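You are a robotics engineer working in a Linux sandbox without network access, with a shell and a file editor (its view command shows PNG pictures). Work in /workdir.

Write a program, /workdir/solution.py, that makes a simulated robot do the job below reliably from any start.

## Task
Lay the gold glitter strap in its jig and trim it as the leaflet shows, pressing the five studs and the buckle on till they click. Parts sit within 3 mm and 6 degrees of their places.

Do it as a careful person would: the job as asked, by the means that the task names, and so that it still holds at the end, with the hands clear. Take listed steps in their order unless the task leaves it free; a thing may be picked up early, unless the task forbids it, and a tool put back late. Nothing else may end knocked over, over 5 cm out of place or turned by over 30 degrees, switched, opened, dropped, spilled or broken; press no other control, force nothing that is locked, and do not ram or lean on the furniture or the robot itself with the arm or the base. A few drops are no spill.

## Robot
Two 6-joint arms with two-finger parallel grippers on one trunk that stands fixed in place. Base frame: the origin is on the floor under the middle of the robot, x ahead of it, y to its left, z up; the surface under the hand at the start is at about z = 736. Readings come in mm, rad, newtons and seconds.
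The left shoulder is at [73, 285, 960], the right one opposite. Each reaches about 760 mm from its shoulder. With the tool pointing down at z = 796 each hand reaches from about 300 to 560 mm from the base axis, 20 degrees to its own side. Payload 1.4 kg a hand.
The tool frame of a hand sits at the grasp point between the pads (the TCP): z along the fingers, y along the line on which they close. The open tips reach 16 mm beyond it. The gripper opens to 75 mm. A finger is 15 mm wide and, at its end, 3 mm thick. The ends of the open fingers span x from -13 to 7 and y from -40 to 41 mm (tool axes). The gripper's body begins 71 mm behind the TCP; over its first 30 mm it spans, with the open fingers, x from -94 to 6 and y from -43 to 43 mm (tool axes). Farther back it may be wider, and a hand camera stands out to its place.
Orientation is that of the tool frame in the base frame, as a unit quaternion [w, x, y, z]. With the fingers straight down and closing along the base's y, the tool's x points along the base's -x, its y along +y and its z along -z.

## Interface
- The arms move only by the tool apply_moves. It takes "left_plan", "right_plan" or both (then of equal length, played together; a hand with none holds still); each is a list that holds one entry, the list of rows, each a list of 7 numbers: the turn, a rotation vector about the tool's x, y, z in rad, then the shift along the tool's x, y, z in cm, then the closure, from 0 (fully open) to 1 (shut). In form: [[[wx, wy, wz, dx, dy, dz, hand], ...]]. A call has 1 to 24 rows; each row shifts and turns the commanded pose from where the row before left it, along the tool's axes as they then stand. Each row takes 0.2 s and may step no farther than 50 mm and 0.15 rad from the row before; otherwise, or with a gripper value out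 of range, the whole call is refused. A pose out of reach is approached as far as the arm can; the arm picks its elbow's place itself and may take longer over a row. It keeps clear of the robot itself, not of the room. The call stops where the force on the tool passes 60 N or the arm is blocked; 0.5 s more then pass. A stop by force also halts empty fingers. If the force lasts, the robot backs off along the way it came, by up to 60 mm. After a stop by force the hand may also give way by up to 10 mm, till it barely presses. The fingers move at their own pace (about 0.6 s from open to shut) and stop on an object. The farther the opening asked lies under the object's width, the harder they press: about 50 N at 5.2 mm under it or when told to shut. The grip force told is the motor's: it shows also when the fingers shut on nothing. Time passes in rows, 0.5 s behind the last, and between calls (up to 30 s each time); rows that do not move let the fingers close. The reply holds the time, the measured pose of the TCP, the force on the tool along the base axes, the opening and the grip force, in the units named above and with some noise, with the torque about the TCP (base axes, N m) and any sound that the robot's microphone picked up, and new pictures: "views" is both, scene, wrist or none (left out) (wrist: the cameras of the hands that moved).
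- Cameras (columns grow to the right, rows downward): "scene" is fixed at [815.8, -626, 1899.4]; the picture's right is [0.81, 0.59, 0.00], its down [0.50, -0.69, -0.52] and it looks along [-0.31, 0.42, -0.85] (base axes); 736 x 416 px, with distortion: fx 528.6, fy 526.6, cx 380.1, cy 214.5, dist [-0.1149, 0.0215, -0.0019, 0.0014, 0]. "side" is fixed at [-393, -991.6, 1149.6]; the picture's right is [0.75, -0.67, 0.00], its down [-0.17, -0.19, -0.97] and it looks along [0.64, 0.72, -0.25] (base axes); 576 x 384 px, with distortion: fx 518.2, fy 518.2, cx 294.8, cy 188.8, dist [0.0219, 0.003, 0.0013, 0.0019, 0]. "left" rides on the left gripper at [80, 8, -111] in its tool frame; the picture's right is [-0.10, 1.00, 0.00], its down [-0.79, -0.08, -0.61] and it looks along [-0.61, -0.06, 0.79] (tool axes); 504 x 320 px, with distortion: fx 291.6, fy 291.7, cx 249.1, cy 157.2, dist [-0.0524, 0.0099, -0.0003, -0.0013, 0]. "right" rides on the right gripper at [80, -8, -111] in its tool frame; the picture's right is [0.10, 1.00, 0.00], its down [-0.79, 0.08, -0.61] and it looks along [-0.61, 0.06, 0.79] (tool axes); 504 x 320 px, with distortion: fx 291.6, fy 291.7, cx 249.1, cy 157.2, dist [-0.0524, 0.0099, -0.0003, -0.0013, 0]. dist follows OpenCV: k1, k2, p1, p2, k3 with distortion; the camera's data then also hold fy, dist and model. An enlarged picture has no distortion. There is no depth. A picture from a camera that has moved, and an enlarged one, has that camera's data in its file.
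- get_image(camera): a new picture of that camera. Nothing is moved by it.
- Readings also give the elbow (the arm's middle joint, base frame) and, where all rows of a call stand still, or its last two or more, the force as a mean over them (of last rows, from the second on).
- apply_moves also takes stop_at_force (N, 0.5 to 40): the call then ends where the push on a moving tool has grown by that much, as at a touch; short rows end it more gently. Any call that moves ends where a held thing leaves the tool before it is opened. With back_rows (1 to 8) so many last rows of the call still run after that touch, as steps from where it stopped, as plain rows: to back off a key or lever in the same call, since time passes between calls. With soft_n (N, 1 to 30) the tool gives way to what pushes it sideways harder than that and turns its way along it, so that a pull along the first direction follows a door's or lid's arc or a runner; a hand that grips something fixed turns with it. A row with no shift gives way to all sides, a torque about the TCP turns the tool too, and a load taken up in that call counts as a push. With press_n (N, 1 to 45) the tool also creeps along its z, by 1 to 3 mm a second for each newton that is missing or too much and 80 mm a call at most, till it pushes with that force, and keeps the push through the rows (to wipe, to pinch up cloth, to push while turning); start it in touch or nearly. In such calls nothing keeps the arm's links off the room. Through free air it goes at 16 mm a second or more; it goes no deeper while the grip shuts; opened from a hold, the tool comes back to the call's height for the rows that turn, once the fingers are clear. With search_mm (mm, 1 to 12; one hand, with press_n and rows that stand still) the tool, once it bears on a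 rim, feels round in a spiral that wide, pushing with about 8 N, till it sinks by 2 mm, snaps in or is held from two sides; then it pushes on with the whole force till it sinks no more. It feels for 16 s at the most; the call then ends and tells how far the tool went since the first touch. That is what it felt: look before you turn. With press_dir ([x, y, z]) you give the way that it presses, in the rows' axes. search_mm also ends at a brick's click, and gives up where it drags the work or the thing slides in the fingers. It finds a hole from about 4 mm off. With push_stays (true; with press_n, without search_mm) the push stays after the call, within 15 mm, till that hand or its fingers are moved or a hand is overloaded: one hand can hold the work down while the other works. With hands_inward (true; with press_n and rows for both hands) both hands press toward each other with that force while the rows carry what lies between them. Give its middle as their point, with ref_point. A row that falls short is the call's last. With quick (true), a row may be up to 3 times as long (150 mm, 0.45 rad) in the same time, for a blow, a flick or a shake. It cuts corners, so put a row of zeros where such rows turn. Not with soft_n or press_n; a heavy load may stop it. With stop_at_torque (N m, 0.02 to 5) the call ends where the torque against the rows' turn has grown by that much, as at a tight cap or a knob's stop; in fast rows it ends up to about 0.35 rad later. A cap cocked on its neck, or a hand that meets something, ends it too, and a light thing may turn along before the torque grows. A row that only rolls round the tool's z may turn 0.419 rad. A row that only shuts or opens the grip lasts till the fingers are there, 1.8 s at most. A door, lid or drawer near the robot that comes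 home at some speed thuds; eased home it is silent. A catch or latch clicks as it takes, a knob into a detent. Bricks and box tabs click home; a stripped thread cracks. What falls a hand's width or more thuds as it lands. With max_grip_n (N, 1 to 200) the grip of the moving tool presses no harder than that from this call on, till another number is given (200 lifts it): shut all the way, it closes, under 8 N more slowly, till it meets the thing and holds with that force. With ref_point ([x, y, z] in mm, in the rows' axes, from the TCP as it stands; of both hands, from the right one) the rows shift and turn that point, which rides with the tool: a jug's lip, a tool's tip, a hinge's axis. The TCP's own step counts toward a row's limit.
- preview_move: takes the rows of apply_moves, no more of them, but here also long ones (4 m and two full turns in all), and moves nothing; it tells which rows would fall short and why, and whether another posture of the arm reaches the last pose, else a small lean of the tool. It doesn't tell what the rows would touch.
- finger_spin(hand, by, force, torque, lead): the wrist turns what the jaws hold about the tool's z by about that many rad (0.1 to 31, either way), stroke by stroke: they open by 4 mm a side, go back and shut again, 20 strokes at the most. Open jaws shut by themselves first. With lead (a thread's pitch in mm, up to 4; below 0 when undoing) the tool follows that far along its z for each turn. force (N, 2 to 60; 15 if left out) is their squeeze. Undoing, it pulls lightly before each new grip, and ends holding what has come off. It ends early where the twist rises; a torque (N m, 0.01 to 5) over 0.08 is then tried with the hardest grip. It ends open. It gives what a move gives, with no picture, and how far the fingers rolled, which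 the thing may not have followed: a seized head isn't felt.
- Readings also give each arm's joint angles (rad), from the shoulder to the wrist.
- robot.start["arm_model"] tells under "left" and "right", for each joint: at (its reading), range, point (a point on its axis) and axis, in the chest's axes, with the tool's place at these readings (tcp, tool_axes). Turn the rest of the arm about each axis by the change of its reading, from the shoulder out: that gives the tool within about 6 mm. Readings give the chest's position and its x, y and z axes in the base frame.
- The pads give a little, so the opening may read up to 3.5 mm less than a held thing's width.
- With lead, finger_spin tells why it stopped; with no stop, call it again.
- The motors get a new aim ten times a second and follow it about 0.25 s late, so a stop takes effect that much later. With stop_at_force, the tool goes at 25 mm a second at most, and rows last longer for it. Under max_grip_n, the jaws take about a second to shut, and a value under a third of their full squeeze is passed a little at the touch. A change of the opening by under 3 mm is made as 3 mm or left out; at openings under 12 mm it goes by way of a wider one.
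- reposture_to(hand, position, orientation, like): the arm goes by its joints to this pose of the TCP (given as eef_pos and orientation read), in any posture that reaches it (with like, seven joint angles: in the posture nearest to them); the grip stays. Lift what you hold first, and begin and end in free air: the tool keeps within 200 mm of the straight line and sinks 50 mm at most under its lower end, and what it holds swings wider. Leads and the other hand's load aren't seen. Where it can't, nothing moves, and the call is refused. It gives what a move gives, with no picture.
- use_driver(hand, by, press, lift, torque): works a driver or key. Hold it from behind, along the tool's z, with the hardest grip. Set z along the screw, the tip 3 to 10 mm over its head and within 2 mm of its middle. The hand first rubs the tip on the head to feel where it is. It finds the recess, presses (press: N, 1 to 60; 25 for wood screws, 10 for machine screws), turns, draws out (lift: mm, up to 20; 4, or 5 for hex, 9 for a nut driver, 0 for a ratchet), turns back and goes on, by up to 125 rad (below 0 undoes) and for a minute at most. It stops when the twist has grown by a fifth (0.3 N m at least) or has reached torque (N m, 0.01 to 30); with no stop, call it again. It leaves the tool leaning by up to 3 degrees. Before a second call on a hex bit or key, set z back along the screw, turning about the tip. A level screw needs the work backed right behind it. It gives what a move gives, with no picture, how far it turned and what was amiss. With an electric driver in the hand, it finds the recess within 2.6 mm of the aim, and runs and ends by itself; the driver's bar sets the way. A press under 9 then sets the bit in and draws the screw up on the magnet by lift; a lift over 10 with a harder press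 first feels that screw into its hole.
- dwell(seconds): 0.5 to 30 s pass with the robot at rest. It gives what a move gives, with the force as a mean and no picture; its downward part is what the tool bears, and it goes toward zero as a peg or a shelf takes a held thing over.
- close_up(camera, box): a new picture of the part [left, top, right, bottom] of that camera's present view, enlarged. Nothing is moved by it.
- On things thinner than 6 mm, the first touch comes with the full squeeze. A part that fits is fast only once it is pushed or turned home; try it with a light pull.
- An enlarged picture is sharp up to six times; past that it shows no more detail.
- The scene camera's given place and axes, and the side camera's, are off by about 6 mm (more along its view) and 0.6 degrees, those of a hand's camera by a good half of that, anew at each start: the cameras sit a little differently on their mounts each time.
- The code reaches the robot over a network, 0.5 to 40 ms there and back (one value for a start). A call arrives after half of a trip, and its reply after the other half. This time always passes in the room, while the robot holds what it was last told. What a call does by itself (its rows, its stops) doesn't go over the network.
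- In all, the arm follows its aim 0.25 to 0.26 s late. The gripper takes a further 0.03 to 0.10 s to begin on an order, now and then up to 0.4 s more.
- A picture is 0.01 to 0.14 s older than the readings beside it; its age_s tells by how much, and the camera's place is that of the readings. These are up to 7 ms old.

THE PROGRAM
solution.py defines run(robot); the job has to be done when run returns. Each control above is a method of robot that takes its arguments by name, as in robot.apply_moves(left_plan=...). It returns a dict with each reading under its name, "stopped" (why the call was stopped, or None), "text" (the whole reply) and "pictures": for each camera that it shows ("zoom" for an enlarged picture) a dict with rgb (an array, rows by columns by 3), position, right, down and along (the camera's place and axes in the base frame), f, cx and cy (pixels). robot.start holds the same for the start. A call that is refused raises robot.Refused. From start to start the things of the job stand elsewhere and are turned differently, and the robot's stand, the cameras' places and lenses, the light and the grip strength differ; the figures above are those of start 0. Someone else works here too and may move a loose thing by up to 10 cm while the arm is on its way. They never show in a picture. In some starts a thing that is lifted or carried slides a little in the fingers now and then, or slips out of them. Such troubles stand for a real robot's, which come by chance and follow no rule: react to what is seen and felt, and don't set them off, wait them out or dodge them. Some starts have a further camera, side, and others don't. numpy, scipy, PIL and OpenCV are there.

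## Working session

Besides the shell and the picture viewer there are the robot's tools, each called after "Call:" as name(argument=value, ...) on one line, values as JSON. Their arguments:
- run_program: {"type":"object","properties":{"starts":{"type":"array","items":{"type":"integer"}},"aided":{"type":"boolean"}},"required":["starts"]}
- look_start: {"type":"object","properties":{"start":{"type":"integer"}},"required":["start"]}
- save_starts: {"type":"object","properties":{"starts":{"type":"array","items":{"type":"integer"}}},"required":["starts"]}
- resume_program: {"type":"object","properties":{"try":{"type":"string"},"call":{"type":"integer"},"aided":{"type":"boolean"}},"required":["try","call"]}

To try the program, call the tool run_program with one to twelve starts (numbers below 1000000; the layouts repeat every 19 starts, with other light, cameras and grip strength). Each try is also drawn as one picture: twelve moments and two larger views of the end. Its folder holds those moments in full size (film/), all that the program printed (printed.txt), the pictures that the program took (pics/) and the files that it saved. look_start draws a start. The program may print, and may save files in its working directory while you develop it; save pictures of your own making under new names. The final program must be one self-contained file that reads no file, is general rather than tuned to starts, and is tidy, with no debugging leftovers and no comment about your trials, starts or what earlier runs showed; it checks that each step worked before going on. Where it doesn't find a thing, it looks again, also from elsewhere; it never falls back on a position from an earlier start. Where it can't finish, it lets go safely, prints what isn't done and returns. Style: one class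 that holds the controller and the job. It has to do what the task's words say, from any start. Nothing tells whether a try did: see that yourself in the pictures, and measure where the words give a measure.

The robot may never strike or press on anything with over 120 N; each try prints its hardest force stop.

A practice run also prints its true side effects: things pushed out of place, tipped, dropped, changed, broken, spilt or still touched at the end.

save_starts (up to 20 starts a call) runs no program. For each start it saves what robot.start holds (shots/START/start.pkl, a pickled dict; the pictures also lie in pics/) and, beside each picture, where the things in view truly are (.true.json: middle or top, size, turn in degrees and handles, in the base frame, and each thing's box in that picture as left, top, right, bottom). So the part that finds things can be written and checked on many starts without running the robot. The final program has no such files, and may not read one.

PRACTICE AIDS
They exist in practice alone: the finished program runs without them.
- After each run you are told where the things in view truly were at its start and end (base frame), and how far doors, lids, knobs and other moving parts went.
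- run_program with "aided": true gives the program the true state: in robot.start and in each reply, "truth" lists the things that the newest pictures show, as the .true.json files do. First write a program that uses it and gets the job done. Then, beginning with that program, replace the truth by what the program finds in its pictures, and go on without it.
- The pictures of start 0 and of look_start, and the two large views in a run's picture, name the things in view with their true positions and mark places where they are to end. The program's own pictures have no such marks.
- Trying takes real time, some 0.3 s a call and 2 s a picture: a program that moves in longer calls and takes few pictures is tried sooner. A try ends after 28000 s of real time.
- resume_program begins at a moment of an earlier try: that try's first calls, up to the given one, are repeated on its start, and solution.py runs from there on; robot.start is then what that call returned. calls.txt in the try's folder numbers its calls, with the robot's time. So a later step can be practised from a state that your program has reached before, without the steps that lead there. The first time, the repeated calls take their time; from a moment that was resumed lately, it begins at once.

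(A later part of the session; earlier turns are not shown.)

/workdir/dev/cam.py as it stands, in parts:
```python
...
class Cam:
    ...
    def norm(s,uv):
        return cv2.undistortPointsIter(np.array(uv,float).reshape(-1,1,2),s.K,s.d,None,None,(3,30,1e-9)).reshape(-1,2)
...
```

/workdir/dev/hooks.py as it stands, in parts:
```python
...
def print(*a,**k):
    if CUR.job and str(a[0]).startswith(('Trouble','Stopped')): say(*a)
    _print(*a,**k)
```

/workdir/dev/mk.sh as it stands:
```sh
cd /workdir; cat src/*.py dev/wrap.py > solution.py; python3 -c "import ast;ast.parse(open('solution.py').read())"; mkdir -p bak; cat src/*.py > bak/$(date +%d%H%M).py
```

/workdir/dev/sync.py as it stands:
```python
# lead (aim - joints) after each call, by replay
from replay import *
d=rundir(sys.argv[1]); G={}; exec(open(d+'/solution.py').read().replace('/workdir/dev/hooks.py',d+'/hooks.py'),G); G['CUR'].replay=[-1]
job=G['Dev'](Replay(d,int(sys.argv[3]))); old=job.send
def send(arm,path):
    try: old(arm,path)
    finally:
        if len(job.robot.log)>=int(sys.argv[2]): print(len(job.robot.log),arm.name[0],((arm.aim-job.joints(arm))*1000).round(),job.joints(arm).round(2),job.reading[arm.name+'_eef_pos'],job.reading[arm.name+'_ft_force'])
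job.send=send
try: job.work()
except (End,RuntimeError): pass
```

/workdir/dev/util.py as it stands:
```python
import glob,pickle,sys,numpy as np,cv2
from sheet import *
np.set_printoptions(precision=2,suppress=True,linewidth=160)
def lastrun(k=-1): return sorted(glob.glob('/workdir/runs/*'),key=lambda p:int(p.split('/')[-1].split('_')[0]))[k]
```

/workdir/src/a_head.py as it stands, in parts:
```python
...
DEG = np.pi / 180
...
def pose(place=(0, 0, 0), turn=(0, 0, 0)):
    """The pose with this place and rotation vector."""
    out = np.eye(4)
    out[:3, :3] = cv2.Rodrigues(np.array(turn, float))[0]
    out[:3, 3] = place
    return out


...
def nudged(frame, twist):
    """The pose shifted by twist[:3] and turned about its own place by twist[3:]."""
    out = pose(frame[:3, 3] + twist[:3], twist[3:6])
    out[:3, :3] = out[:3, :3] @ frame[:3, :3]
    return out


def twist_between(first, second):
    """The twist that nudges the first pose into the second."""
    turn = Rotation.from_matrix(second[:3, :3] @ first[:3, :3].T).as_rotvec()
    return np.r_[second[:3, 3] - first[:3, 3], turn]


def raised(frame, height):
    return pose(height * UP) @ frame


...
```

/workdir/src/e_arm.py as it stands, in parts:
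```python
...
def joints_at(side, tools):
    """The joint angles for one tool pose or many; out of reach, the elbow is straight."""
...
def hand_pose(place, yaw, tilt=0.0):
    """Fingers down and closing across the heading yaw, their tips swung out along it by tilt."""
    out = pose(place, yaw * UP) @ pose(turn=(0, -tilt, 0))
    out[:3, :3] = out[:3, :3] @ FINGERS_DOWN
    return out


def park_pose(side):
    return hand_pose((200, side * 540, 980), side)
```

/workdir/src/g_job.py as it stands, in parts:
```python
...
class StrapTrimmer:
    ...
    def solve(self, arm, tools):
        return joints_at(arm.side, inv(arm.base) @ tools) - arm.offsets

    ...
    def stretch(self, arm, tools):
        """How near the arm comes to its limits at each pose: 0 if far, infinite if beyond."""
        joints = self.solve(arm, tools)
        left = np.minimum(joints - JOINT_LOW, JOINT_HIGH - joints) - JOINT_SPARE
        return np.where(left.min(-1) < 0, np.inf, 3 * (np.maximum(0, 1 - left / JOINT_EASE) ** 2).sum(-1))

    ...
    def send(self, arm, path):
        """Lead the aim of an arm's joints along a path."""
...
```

```bash
cd /workdir && python3 dev/replay.py 028_start4 109 115 120; cp dev/a.png dev/b.png; python3 dev/replay.py 028_start5 119 125 127;  sed -n '/^137 /,/^22. /p' runs/028_start5/trace.txt | cut -c1-140
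```

```text
Trouble with the strap: the strap isn't seen in the hand
Trouble with the strap: the strap isn't seen in the hand
137 seat q 0.80 [-0.2 -2.2 0.3 0. -0. 0.3] sd 0.50 OFF [0.3 2.4 8.7] -0.60 F 2.00
143 settle 6 [-1.2 1.1 -1.4 0.8 0.5 -0.4]
146 seat q 0.69 [-0. -1.1 -0.8 -0.3 0. 0.1] sd 0.50 OFF [-0.5 -0.7 6.2] 0.20 F 2.60
149 seat q 0.73 [ 0.4 -0.4 -0.2 -0. -0.1 -0. ] sd 0.50 OFF [-0.2 1.4 5.7] -0.10 F 2.50
152 seat q 0.75 [ 0.3 0.9 -0. 0. 0. -0.1] sd 0.70 OFF [ 3.2 -5.3 4.5] 0.20 F 3.20
155 seat q 0.73 [ 1.3 0.8 -0. 0. 0. -0.2] sd 0.60 OFF [ 1. -2.8 4.6] 0.50 F 5.00
158 seat q 0.76 [ 0. 0. 0. 0. 0. -0.] sd 0.60 OFF [-0.8 -2.3 5.1] 0.30 F 4.40
161 seat q 0.70 [-0.4 -0.4 -0.2 -0.1 0. 0.1] sd 0.50 OFF [-1.1 7. 5.3] -0.40 F 3.70
164 seat q 0.78 [-0.6 -0.2 0.2 0.1 -0. 0.1] sd 0.40 OFF [2. 2.4 5.7] -0.30 F 6.10
167 seat q 0.74 [ 0.3 0.2 0.2 0.1 0. -0. ] sd 0.50 OFF [1.6 1.4 5.5] -0.30 F 5.10
170 seat q 0.72 [-1.2 -0.4 -0.2 -0.1 0.1 0.1] sd 0.50 OFF [ 1.8 -1.9 5.4] -0.20 F 4.50
173 seat q 0.76 [ 0.8 0.6 0.2 0. 0. -0.1] sd 0.50 OFF [ 1.2 -1.3 5.8] 0.30 F 3.20
176 seat q 0.69 [-0. -1.2 -0.1 0. -0.1 0.2] sd 0.50 OFF [-0.6 2.9 3.3] -0.00 F 1.00
179 seat q 0.71 [-0.4 1.1 -0.1 -0. 0. -0.1] sd 0.50 OFF [ 1.4 -1.9 5.4] 0.10 F 4.10
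182 seat q 0.75 [ 0.6 -0. 0.2 0.1 -0. -0. ] sd 0.50 OFF [-2.2 2.6 3.7] -0.00 F 1.60
185 seat q 0.71 [-0.6 -1.5 -0.2 -0.1 -0. 0.2] sd 0.50 OFF [-1.3 2.4 3.4] -0.10 F 1.60
185 Trouble with the strap: the strap doesn't go into its seat
185 BACKOFF
190 load q 0.56 [-0.2 0.2 0.4 0.3 0.5 -2.5] sd 0.60 alt 0.59
191 ENGAGE q [ 0.4 0.95 1. 1.18 -0.07 -1.71] yaw 12
195 load q 0.57 [-0.3 0.2 0.6 0.4 0.4 -2.4] sd 0.60 alt 0.62
197 seat q 0.76 [-0.3 -2.5 -0. 0. 0.1 0.3] sd 0.50 OFF [ 0.6 -1.4 14.7] -0.10 F 0.50
200 load q 0.60 [-0.3 0.1 0.6 0.4 0.4 -2.5] sd 0.50 alt 0.63
202 seat q 0.76 [-0.7 -2.7 -0.3 -0. 0.1 0.3] sd 0.50 OFF [-0.1 -1.3 9.4] -0.00 F 0.10
203 settle 1 [ 0. 1.1 -0.9 -0.2 0.1 -0. ]
206 seat q 0.73 [ 0.5 -0.4 -0.3 -0.2 -0. 0.1] sd 0.50 OFF [ 0.7 -0.8 1.8] -0.20 F 3.40
209 load q 0.60 [-0.2 0.1 0.6 0.4 0.4 -2.4] sd 0.50 alt 0.61
211 seat q 0.73 [-0.3 -2.9 -0.9 -0.1 0. 0.4] sd 0.60 OFF [ 0.4 -0.8 2. ] -0.10 F 3.30
214 INSPECT strap
218 seat q 0.61 [ 0.5 -0.3 1. -0.1 0.2 0.2] sd 0.10
220 see q 0.64 [ 0.6 -0.9 1.4 0.4 0. 0.1] sd 0.10
```

View /workdir/dev/b.png

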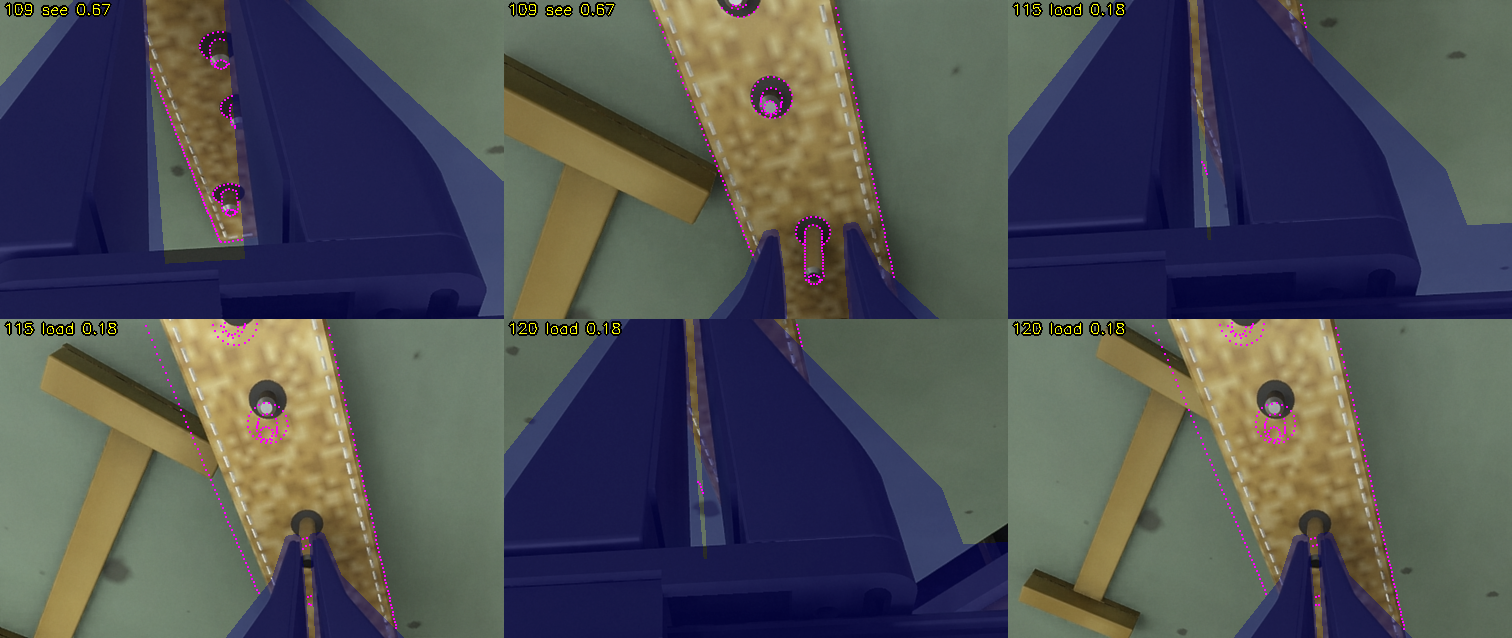

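View /workdir/dev/a.png

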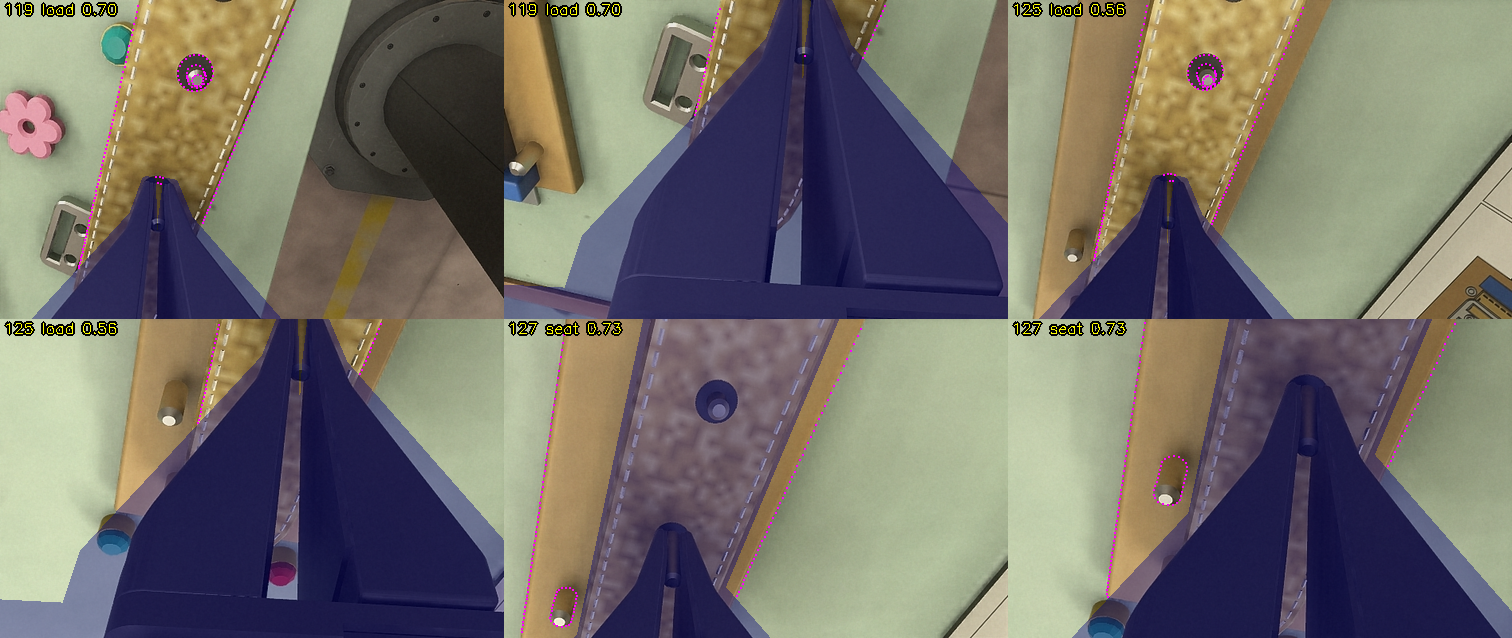

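```bash
cd /workdir && sed -n '/PLAN yellow/,/ENGAGE/p' runs/028_start14/trace.txt | cut -c1-150; echo; sed -n '/PLAN second red/,/PRESS/p' runs/028_start15/trace.txt | cut -c1-150 | sed -n '7,44p'; echo;  sed -n '/PLAN yellow/,/PRESS/p' runs/028_start15/trace.txt | cut -c1-150 | grep -A14 ENGAGE; echo; sed -n '/PLAN second red/,/ENGAGE/p' runs/028_start5/trace.txt | cut -c1-150 | head -18
```

```text
263 PLAN yellow stud right 3.73 tilt -10 at [97. 58. -1.] halt None t 369.50
267 see q 0.71 [-0.9 -0. 3.3 0.1 -0.2 -0. ] sd 0.50
271 see q 0.03 [ 3. -6.9 1.2 0. -0. 0. ] sd 1.80
271 Trouble with the yellow stud: the yellow stud isn't under the fingers
271 BACKOFF
274 INSPECT strap
279 seat q 0.62 [ 0.2 -0.6 0.9 -0.1 0. 0.2] sd 0.10
281 see q 0.53 [ 1.1 -0.6 1.2 0.7 0.1 0.3] sd 0.20
281 -> 0 True [ 1.1 -0.6 1.2] 0.30
281 PLAN yellow stud right 4.78 tilt 20 at [98. 58. 0.] halt None t 393.60
284 see q 0.43 [ 2.5 -2.2 3.5 0.1 0. 0. ] sd 0.70
284 PLAN yellow stud right 7.49 tilt 20 at [42. 67. -0.] halt None t 399.70
298 Trouble with the yellow stud: something keeps the hand from its place
298 BACKOFF
301 INSPECT strap
306 seat q 0.62 [ 0.2 -0.5 1. -0.1 0.1 0.2] sd 0.10
308 see q 0.53 [ 1.1 -0.6 1.1 0.7 0. 0.3] sd 0.20
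308 -> 0 True [ 1.1 -0.6 1.1] 0.30
308 PLAN yellow stud right 8.43 tilt 30 at [42. 67. -0.] halt [ 0. -80.] t 437.30
312 see q 0.50 [ 1. -1. 3.3 0.1 0.1 0. ] sd 0.50
315 see q 0.53 [ 1. -0.4 -0.6 0. 0.1 -0. ] sd 0.40
322 see q 0.61 [-0.4 -0.3 -0.2 0. 0.1 -0. ] sd 0.40
323 settle 1 [-0.3 1.1 1.1 0.4 0.4 -0. ]
324 gap 12.10 50.50
326 load q 0.58 [-0. -0.2 0.1 -0.1 -0.1 0. ] sd 0.60 alt 0.56
333 PLAN yellow stud right 3.08 tilt -10 at [ -4. -76. 1.] halt None t 471.50
337 see q 0.73 [-0.9 -0.5 3.5 -0. -0. -0. ] sd 0.60
340 see q 0.72 [-0.2 -0.2 1. 0. -0.1 -0. ] sd 0.40
346 see q 0.79 [-0.4 -0.7 0.2 0. -0. 0. ] sd 0.30
356 settle 10 [ 1.8 -2.3 -2.8 -0.4 -0.3 -0.4]
357 gap 12.50 49.40
359 load q 0.74 [-0.6 -0.3 0.7 -0. -0. -0. ] sd 0.60 alt 0.77
361 ENGAGE q [ 0.71 1.07 0.84 1.17 -0.16 1.77] yaw -121

483 load q 0.63 [-0.2 0. -0.3 0.1 -0.1 -0. ] sd 0.40 alt 0.63
485 ENGAGE q [ 0.51 1. 1.02 1.1 0.33 -1.68] yaw -9
487 load q 0.61 [ 0.1 -0.1 0.1 0. 0.1 0. ] sd 0.40 alt 0.61
488 seat q 0.35 [-0.8 -2. -2.1 0.3 0. 0.2] sd 1.00 OFF [-2.6 4.1 23. ] 0.00 true [-1.4 4.6 20.5] 1 F 0.40
493 load q 0.63 [ 0.1 -0.1 0.1 0. 0.1 0. ] sd 0.40 alt 0.63
494 seat q 0.35 [-0.6 -3.3 -5. -0. 0.1 -0.1] sd 1.00 OFF [-0.3 0.7 14.9] 0.00 true [0.8 0.7 8.5] 0 F 0.30
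501 settle 7 [-0.1 -0.6 -1.9 -0.1 0.4 0.8]
503 seat q 0.31 [-0.1 -0.5 -0.2 -0. 0.1 -0. ] sd 0.50 OFF [-0.7 0.3 7.8] 0.00 true [0.8 0.7 2.5] 1 F 5.00
505 seat q 0.33 [ 0.3 0.2 -0.1 -0. 0.1 0. ] sd 0.50 OFF [-0.3 0. 8.2] 0.00 true [ 0.3 -0.1 2.5] 1 F 4.30
507 seat q 0.33 [ 0.5 0.1 -0.1 -0. -0. -0. ] sd 0.50 OFF [-0.4 -0.2 8.3] 0.00 true [ 0.3 -0.1 2.5] 1 F 2.30
509 seat q 0.30 [-0.1 -0.4 -0.1 -0. 0. 0. ] sd 0.50 OFF [-0.6 0.2 8.2] 0.00 true [ 0.3 -0.1 2.5] 1 F 3.60
511 seat q 0.31 [ 0.8 0.4 -0.1 -0. -0.1 0.1] sd 0.50 OFF [-0.7 -0.1 8.2] 0.00 true [ 0.3 -0.1 2.5] 0 F 3.00
513 seat q 0.31 [ 0.6 0.1 -0.1 -0.1 -0. 0.1] sd 0.50 OFF [-0.4 0.1 8.3] 0.00 true [ 0.3 -0.1 2.5] 0 F 4.10
515 seat q 0.30 [ 0.1 -0.1 -0.1 -0. -0. 0. ] sd 0.50 OFF [-0.3 0.1 8.1] 0.00 true [ 0.3 -0.1 2.5] 0 F 4.00
517 seat q 0.31 [-0.3 0.1 -0.1 -0. -0.1 0. ] sd 0.50 OFF [-0.4 0.1 8.2] 0.00 true [ 0.3 -0.1 2.5] 0 F 4.50
519 seat q 0.31 [ 0.9 0.1 -0. -0. -0.1 -0.1] sd 0.50 OFF [-0.7 0.2 8.3] 0.00 true [0.8 0.7 2.5] 0 F 3.80
521 seat q 0.30 [-1.1 -0.5 -0.2 -0. 0.1 0.1] sd 0.50 OFF [-0.9 0.1 7.9] 0.00 true [ 0.3 -0.1 2.5] 0 F 3.60
523 seat q 0.30 [ 1.3 0.6 -0.1 -0. -0. -0.1] sd 0.50 OFF [-0.8 0.1 8.1] 0.00 true [ 0.3 -0.1 2.5] 0 F 5.20
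525 seat q 0.31 [ 0.4 0. -0.1 -0. 0. -0. ] sd 0.50 OFF [-0.7 0.1 8. ] 0.00 true [ 0.3 -0.1 2.5] 0 F 6.00
527 seat q 0.32 [-0.7 0.1 -0. -0. -0.1 -0. ] sd 0.50 OFF [-0.5 0.1 8.2] 0.00 true [0.8 0.7 2.5] 0 F 5.90
529 seat q 0.31 [ 0.3 -0.1 0. -0. -0.1 0. ] sd 0.50 OFF [-1. 0.1 8.2] 0.00 true [ 0.3 -0.1 2.5] 0 F 3.80
529 Trouble with the second red stud: the second red stud doesn't go into its seat
529 BACKOFF
541 INSPECT strap
545 seat q 0.55 [-0.7 -0.8 1.1 -0.1 0. 0.1] sd 0.10
547 see q 0.38 [ 1.2 -0.3 1.4 0.2 0.1 -0.1] sd 0.20
547 -> 0 True [ 1.2 -0.3 1.4] -0.10
547 PLAN second red stud right 1.74 tilt 0 at [ 280. -139. 1.] halt None t 811.20
551 see q 0.67 [-0.3 0.4 0.3 -0.3 -0.1 -0. ] sd 0.40
555 see q 0.68 [-2. -0. -0.3 -0.2 -0. -0. ] sd 0.30
558 see q 0.66 [-0.2 0.2 0.1 -0.1 0. -0. ] sd 0.30
561 settle 3 [-0.1 0.3 0.1 -0.7 0.1 0.1]
562 gap 14.80 60.00
564 load q 0.58 [ 0.6 -0.4 0.3 0.2 0.2 -0. ] sd 0.40 alt 0.59
566 ENGAGE q [ 0.78 1.03 0.87 1.24 -0.01 1.7 ] yaw -161
569 load q 0.52 [-0.5 -0. 0.7 0.3 -0.3 -0. ] sd 0.40 alt 0.53
570 seat q 0.50 [ 0.2 -1.5 1.2 0. -0.1 0.1] sd 0.90 OFF [-0.1 1.3 20. ] 0.00 true [-0.6 0.5 20.5] 1 F 1.30
572 load q 0.53 [-0.4 -0. 0.7 0.3 -0.5 -0. ] sd 0.40 alt 0.54

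256 ENGAGE q [-0.43 0.65 1.5 1.05 -0.03 1.7 ] yaw 130
259 load q 0.58 [-0.5 0.5 -1.1 -0.4 -0.1 -0. ] sd 0.60 alt 0.60
260 seat q 0.64 [-0.6 -1.8 1.2 -0. 0. 0.1] sd 0.20 OFF [ 2.9 1.5 17.6] 0.00 true [ 3.1 2.4 18.2] 1 F 0.60
262 load q 0.56 [ 0.1 -0.5 1.1 -0.2 0.1 -0. ] sd 0.50 alt 0.58
263 seat q 0.66 [-0.8 -1.6 1.2 -0. -0. 0.1] sd 0.20 OFF [ 0.3 -1.4 13.6] 0.00 true [-0.7 0.2 11.2] 1 F 0.50
264 settle 1 [ 0.4 0.6 1. 0.5 -0.5 -0.4]
266 seat q 0.65 [-0.2 -0.3 -0.4 0. 0.1 -0.1] sd 0.20 OFF [-0.7 0.6 9.7] 0.00 true [-1. 1.6 8.2] 1 F 5.80
268 seat q 0.65 [ 0. -0.3 -0.2 0. 0. -0. ] sd 0.20 OFF [ 0.5 1.3 10.1] 0.00 true [0.4 1.9 8.2] 2 F 8.20
270 seat q 0.66 [ 0.7 -0.8 -0.2 0. -0. -0.1] sd 0.20 OFF [-0.3 0.7 10.2] 0.00 true [-0.5 2.4 8.2] 2 F 6.70
272 seat q 0.66 [0.3 0. 0.2 0. 0. 0. ] sd 0.20 OFF [-2.1 -0.7 10. ] 0.00 true [-2.4 1.3 8.2] 3 F 7.00
274 seat q 0.66 [ 0.4 -0. 0. 0. -0. -0.1] sd 0.20 OFF [ 1.6 1.3 10.6] 0.00 true [0.4 1.9 8.2] 3 F 6.90
276 seat q 0.65 [-1.6 -0.2 0.2 -0. -0. 0.1] sd 0.20 OFF [ 0.9 -1.6 5.1] 0.00 true [ 0.1 -0.4 3.2] 3 F 3.40
276 PRESS grip

493 PLAN second red stud right 0.39 tilt 0 at [162. 37. -0.] halt None t 627.60
496 see q 0.68 [-0.7 0.4 1.8 0.1 -0.3 0. ] sd 0.50
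500 see q 0.02 [ 0.7 -0.3 -0.3 0. -0. -0. ] sd 1.70
500 Trouble with the second red stud: the second red stud isn't under the fingers
500 BACKOFF
503 INSPECT strap
507 seat q 0.58 [ 0.5 -0.2 0.9 -0. 0.2 0.2] sd 0.10
509 see q 0.56 [ 0.2 -1.2 1.2 -0.1 -0. 0. ] sd 0.20
509 -> 0 True [ 0.2 -1.2 1.2] 0.00
509 PLAN second red stud right 0.85 tilt 0 at [164. 33. -0.] halt None t 646.90
512 see q 0.64 [ 0.3 -0.7 2.4 -0. 0.2 0. ] sd 0.40
512 PLAN second red stud right 1.68 tilt -10 at [205. 72. -0.] halt None t 653.20
515 see q 0.66 [ 0.9 0.1 3.7 -0.2 -0.1 0. ] sd 0.50
518 see q 0.68 [-1. -0.2 0.3 -0.1 0. 0. ] sd 0.30
520 see q 0.68 [-0.6 -0.1 0. -0. 0. 0. ] sd 0.30
521 settle 1 [ 0.4 -0.2 -0.9 0.4 -0.1 -0. ]
522 gap 14.30 57.80
524 load q 0.64 [-0.5 0.2 0.3 0. -0.1 0. ] sd 0.40 alt 0.64
```

```bash
cd /workdir && python3 dev/sync.py 028_start14 285 299 | grep -v Trouble; python3 dev/sync.py 028_start14 346 356 | grep -v Trouble
```

```text
285 r [  5.  14.  -8.   6.  -5. -11.] [ 0.46  1.27  0.53  0.98 -0.   -0.06] [567.7, -43.6, 800.6] [-2.6, -1.4, -0.3]
286 r [ 3.  0. -5. -0. -3. -9.] [ 0.47  1.26  0.59  0.94 -0.01 -0.07] [562.2, -43.3, 788.0] [2.6, -0.2, 0.0]
287 r [ 3. 13.  8. -4. -3. -9.] [ 0.47  1.28  0.5   0.99 -0.   -0.06] [567.8, -40.3, 803.3] [-4.4, -2.7, 1.5]
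288 r [  3. -13.  10. -11.  -4.  -8.] [ 0.47  1.28  0.58  0.95 -0.   -0.07] [561.4, -43.8, 784.1] [0.7, 0.3, -0.6]
289 r [ 1. 12.  1.  3. -3. -8.] [ 0.47  1.29  0.48  1.01 -0.   -0.06] [568.7, -39.9, 803.2] [0.7, -0.1, 0.5]
290 r [  2.  -9. -11.   4.  -3.  -7.] [ 0.47  1.28  0.59  0.94 -0.   -0.07] [560.9, -44.3, 782.7] [-1.8, -1.9, -0.4]
291 r [ 1. 13.  4. -3. -3. -7.] [ 0.47  1.31  0.43  1.04 -0.   -0.06] [568.7, -39.9, 807.2] [0.9, 0.2, 1.4]
292 r [  0. -18.   9.  -6.  -2.  -6.] [ 0.47  1.29  0.55  0.96 -0.   -0.07] [562.1, -43.3, 782.8] [4.5, 2.6, -0.7]
293 r [ 1. 14. -5.  1. -4. -5.] [ 0.47  1.3   0.45  1.03 -0.   -0.07] [568.0, -41.1, 805.4] [-1.6, -0.9, -0.1]
294 r [  1. -10.   0.  -3.  -4.  -6.] [ 0.47  1.29  0.54  0.97 -0.   -0.06] [562.8, -43.5, 786.4] [3.6, 1.6, -1.0]
295 r [ 2. 11.  5. -5. -3. -6.] [ 0.47  1.3   0.45  1.03 -0.   -0.07] [568.6, -41.1, 805.5] [-5.0, -2.1, 0.8]
296 r [  1. -19.  21. -17.  -4.  -6.] [ 0.47  1.3   0.53  0.97 -0.   -0.07] [562.4, -43.2, 785.7] [6.1, 3.4, -0.4]
297 r [  1.   5.  17. -12.  -4.  -7.] [ 0.47  1.31  0.44  1.03 -0.   -0.06] [568.3, -40.8, 804.5] [1.1, 0.1, 0.3]
298 r [ -0. -14.   0.  -4.  -3.  -5.] [ 0.47  1.29  0.56  0.96 -0.   -0.07] [561.3, -43.6, 783.0] [9.5, 4.1, -2.8]
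299 r [ 2.  1. -3. -4. -2. -1.] [ 0.47  1.29  0.56  0.96 -0.   -0.06] [560.3, -45.0, 782.5] [-2.8, -0.6, -0.3]
299 r [  -0.   55. -280.  260.    0.    0.] [ 0.47  1.29  0.56  0.96 -0.   -0.06] [560.3, -45.0, 782.5] [-2.8, -0.6, -0.3]
299 r [0. 0. 0. 0. 0. 0.] [ 0.47  1.29  0.56  0.96 -0.   -0.06] [560.3, -45.0, 782.5] [-2.8, -0.6, -0.3]
347 r [ -2.  16. -12.   4.  -2.   1.] [ 0.56  1.04  1.23  0.85  0.18 -1.72] [434.2, 20.5, 753.1] [0.0, -0.6, 0.6]
348 r [-1. 12. -4.  4. -2.  1.] [ 0.56  1.04  1.22  0.84  0.18 -1.71] [435.5, 20.6, 752.9] [-0.8, -0.3, 1.5]
349 r [-1.  6. -1.  2. -3. -0.] [ 0.56  1.04  1.24  0.84  0.18 -1.71] [433.5, 19.6, 750.6] [0.3, -0.4, -0.6]
350 r [-1.  4. -4.  5. -3. -1.] [ 0.56  1.04  1.24  0.84  0.18 -1.72] [432.5, 19.3, 750.1] [1.3, -0.2, 0.3]
351 r [  1.   4. -12.   6.  -3.   0.] [ 0.56  1.04  1.24  0.84  0.18 -1.72] [431.6, 17.9, 749.9] [-4.6, -2.4, 1.3]
352 r [ -1.   6. -13.   1.  -3.  -1.] [ 0.56  1.04  1.23  0.86  0.18 -1.72] [431.1, 19.2, 752.3] [-1.0, -0.7, 0.8]
353 r [ -1.  12. -17.   4.  -4.  -1.] [ 0.56  1.04  1.22  0.86  0.18 -1.71] [433.4, 20.1, 754.6] [-4.5, -2.8, 1.6]
354 r [  1.  14. -12.   4.  -3.  -2.] [ 0.56  1.04  1.22  0.86  0.18 -1.71] [435.6, 20.2, 755.2] [-3.6, -1.8, 1.5]
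355 r [ 1. 12. -3.  3. -2. -2.] [ 0.56  1.04  1.22  0.85  0.18 -1.72] [435.8, 20.9, 754.1] [-0.2, 0.9, 1.0]
356 r [ 0.  6. -5. -5. -2. -2.] [ 0.56  1.04  1.24  0.84  0.18 -1.71] [430.8, 18.3, 749.7] [1.8, 0.4, 1.2]
356 r [ 0.  6. -5. -5. -2. -2.] [ 0.56  1.04  1.24  0.84  0.18 -1.71] [430.8, 18.3, 749.7] [1.8, 0.4, 1.2]
356 r [0. 0. 0. 0. 0. 0.] [ 0.56  1.04  1.24  0.84  0.18 -1.71] [430.8, 18.3, 749.7] [1.8, 0.4, 1.2]
```

```bash
cd /workdir && cat > dev/exp.py <<'E'
def settle2(s,arm,goal,within,mode):
    wind_up = s.solve(arm, raised(goal, 6)) - s.solve(arm, goal)
    for attempt, slack in enumerate((0, 0, 0, 0.1, 0.2, 0.4, 0.6, 0.9, 1.2, 1.6, 2, 3, 4)):
        hand, near, joints = s.hand(arm), within + slack, s.joints(arm)
        miss = twist_between(hand, goal); full=miss.copy()
        miss[3:] *= norm(miss[3:]) > 0.01 + 0.005 * near
        if norm(miss[:2]) < near and abs(miss[2]) < near and not miss[3:].any(): break
        if mode==0: d=s.solve(arm, nudged(hand, miss)) - joints
        elif mode==1: d=s.solve(arm, goal) - joints
        else:
            w=np.array([1,1,1,100,100,100]); J=np.array([twist_between(hand,s.hand(arm,joints+st))*w for st in 1e-4*np.eye(6)])*1e4
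            d=np.linalg.solve(J@J.T+(25,60)[mode-2]**2*np.eye(6),J@(full*w))
        aim = arm.aim + (0.7 if attempt else 1) * d
        s.send(arm, [aim + wind_up, aim])
    return attempt,norm(full[:3]),norm(full[3:])/DEG
def experiment(s):
    for arm in s.arms: s.send(arm,[joints_at(arm.side, park_pose(arm.side))])
    arm=s.arms[1]; arm.base=np.eye(4); rng=np.random.default_rng(int(s.robot.start['left_eef_pos'][0]*10)); R=[]
    while len(R)<14:
        T=hand_pose((rng.uniform(300,580),rng.uniform(-700,-450),800),rng.uniform(-2.3,1.3),rng.uniform(-.3,.5))
        q=s.solve(arm,T)
        if np.isinf(s.stretch(arm,T)+s.stretch(arm,raised(T,45))) or (len(R)<5)!=(q[2]<.75): continue
        r=[]
        for mode in range(4):
            s.send(arm,[s.solve(arm,raised(T,45))+(.1,-.15,.1,0,0,0),s.solve(arm,raised(T,45))]); o=[]
            for h,w in ((45,5),(18,2),(4,1.5),(0,1.2)):
                G=pose((*rng.normal(0,1.2,2),h))@T
                if mode>1 and h in(18,4): s.send(arm,[arm.aim+s.solve(arm,G)-s.joints(arm)]); x=settle2(s,arm,G,w,mode); o.append((x[0]+1,*x[1:]))
                else: o.append(settle2(s,arm,G,w,mode))
            o=np.array(o); r.append([o[:,0].sum(),*o[-1,1:]])
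        R.append(r)
    R=np.array(R); print(R[:,:,0].T); print(R[:5].mean(0).T); print(R[5:].mean(0).T)
E
touch dev/fresh; sh dev/mk.sh
```

```text
(no output)
```

Call:
run_program(starts=[14,6], aided=true)

```text
start 14: the program ran to its end; ended at 684 s after 505 calls; force stops 0; side effects: none; picture: runs/029_start14/film.png
truly, at the start (base frame, mm): glitter strap middle [501.0, 341.0, 743.0], turned 29.0 degrees; large petal ring middle [356.0, -321.0, 734.0], turned -18.0 degrees; small petal ring middle [361.0, -237.0, 734.0], turned -68.0 degrees; yellow bead stud middle [554.0, -97.0, 736.0], turned -49.0 degrees; teal jewel stud middle [589.0, -99.0, 736.0], turned 113.0 degrees; teal jewel stud middle [468.0, -211.0, 736.0], turned 132.0 degrees; red jewel stud middle [404.0, 150.0, 736.0], turned -162.0 degrees; red jewel stud middle [587.0, -194.0, 736.0], turned -104.0 degrees; trim buckle middle [342.0, -159.0, 734.0], turned 124.0 degrees
truly, at the end (base frame, mm): glitter strap middle [501.0, 341.0, 743.0], turned 29.0 degrees; large petal ring middle [356.0, -321.0, 734.0], turned -18.0 degrees; small petal ring middle [361.0, -237.0, 734.0], turned -68.0 degrees; yellow bead stud middle [554.0, -97.0, 736.0], turned -49.0 degrees; teal jewel stud middle [589.0, -99.0, 736.0], turned 113.0 degrees; teal jewel stud middle [468.0, -211.0, 736.0], turned 132.0 degrees; red jewel stud middle [404.0, 150.0, 736.0], turned -162.0 degrees; red jewel stud middle [587.0, -194.0, 736.0], turned -104.0 degrees; trim buckle middle [342.0, -159.0, 734.0], turned 124.0 degrees
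[[13.  8.  7.  8.  6.  7.  5.  7.  7.  5.  7.  5.  9.  6.]
 [ 5. 13.  4. 10. 14. 15.  6. 10.  8.  4.  5. 12.  7.  7.]
 [ 7. 13. 11.  5. 14. 14.  6. 13.  8.  7.  4.  4.  8.  4.]
 [ 7. 12.  5.  4.  8.  8.  5.  6.  7.  6.  8.  7.  8.  5.]]
[[ 8.4   9.2  10.    7.2 ]
 [ 0.98  1.08  0.93  1.04]
 [ 0.38  0.19  0.18  0.31]]
[[6.44 8.22 7.56 6.67]
 [0.79 1.21 1.11 1.01]
 [0.54 0.24 0.24 0.32]]
 | real 250 cpu 2

start 6: the program ran to its end; ended at 859 s after 646 calls; force stops 0; side effects: none; picture: runs/029_start6/film.png
truly, at the start (base frame, mm): glitter strap middle [568.0, 204.0, 753.0], turned 71.0 degrees; large petal ring middle [581.0, -10.0, 741.0], turned -144.0 degrees; small petal ring middle [349.0, -292.0, 741.0], turned -11.0 degrees; yellow bead stud middle [482.0, -359.0, 743.0], turned -4.0 degrees; teal jewel stud middle [540.0, -129.0, 743.0], turned -122.0 degrees; teal jewel stud middle [353.0, 25.0, 743.0], turned -81.0 degrees; red jewel stud middle [313.0, -367.0, 743.0], turned -27.0 degrees; red jewel stud middle [550.0, -258.0, 743.0], turned -102.0 degrees; trim buckle middle [556.0, -199.0, 741.0], turned -165.0 degrees; strap leaflet middle [708.0, -194.0, 869.0], turned -101.0 degrees
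truly, at the end (base frame, mm): glitter strap middle [568.0, 204.0, 753.0], turned 71.0 degrees; large petal ring middle [581.0, -10.0, 741.0], turned -144.0 degrees; small petal ring middle [349.0, -292.0, 741.0], turned -11.0 degrees; yellow bead stud middle [482.0, -359.0, 743.0], turned -4.0 degrees; teal jewel stud middle [540.0, -129.0, 743.0], turned -122.0 degrees; teal jewel stud middle [353.0, 25.0, 743.0], turned -81.0 degrees; red jewel stud middle [313.0, -367.0, 743.0], turned -27.0 degrees; red jewel stud middle [550.0, -258.0, 743.0], turned -102.0 degrees; trim buckle middle [556.0, -199.0, 741.0], turned -165.0 degrees
[[12. 27. 11. 14. 16.  4.  6.  7.  5.  8.  5.  4.  9.  7.]
 [15. 10. 16. 23. 17.  7. 11. 14. 12. 14.  8.  6.  7. 10.]
 [14. 13. 11.  7.  7.  9.  5. 14.  7. 15.  8.  5. 11.  7.]
 [13.  7. 10.  8. 15. 15.  4. 13. 12. 12.  8.  7.  6.  5.]]
[[16.   16.2  10.4  10.6 ]
 [ 1.35  1.8   0.92  1.01]
 [ 0.32  0.23  0.33  0.51]]
[[6.11 9.89 9.   9.11]
 [1.08 1.23 1.08 1.33]
 [0.43 0.27 0.23 0.24]]
 | real 328 cpu 3
```

```bash
cd /workdir && rm -f dev/fresh && ls . dev src bak && wc -l src/*.py
```

```text
.:
bak
dev
pics
runs
shots
solution.py
src
start0

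bak:
040312.py
040320.py
040324.py
040340.py
040414.py
040434.py
040440.py
040510.py
040516.py
040526.py
040527.py
040544.py
src_v1

dev:
a.png
b.png
base1.py
base2.py
calls.py
cam.py
e1.py
e2.py
e3.py
e4.py
e5.py
e6.py
ed.py
exp.py
fits.pkl
fits16.pkl
geo.py
geo2.py
geo3.py
hooks.py
jigs.pkl
jigs2.pkl
kin.py
leads.py
leaf.png
leaf.py
leafb.png
lib.py
m0.png
m1.png
m2.png
mk.sh
mosaic.py
odd.py
plans.py
presses.py
queue.txt
rel.py
replay.py
sheet.py
smoke.py
state.py
states
sync.py
t1.py
t10.py
t11.py
t12.py
t13.py
t14.py
t15.py
t16.py
t17.py
t18.py
t19.py
t2.py
t20.py
t21.py
t22.py
t23.py
t24.py
t25.py
t26.py
t3.py
t4.py
t5.py
t6.py
t7.py
t8.py
t9.py
truth.py
util.py
worlds.pkl
worlds.py
wrap.py

src:
a_head.py
b_shapes.py
c_vision.py
d_find.py
e_arm.py
f_kinds.py
g_job.py
h_job.py
   92 src/a_head.py
  173 src/b_shapes.py
  173 src/c_vision.py
  111 src/d_find.py
   47 src/e_arm.py
   61 src/f_kinds.py
  409 src/g_job.py
  404 src/h_job.py
 1470 total
```

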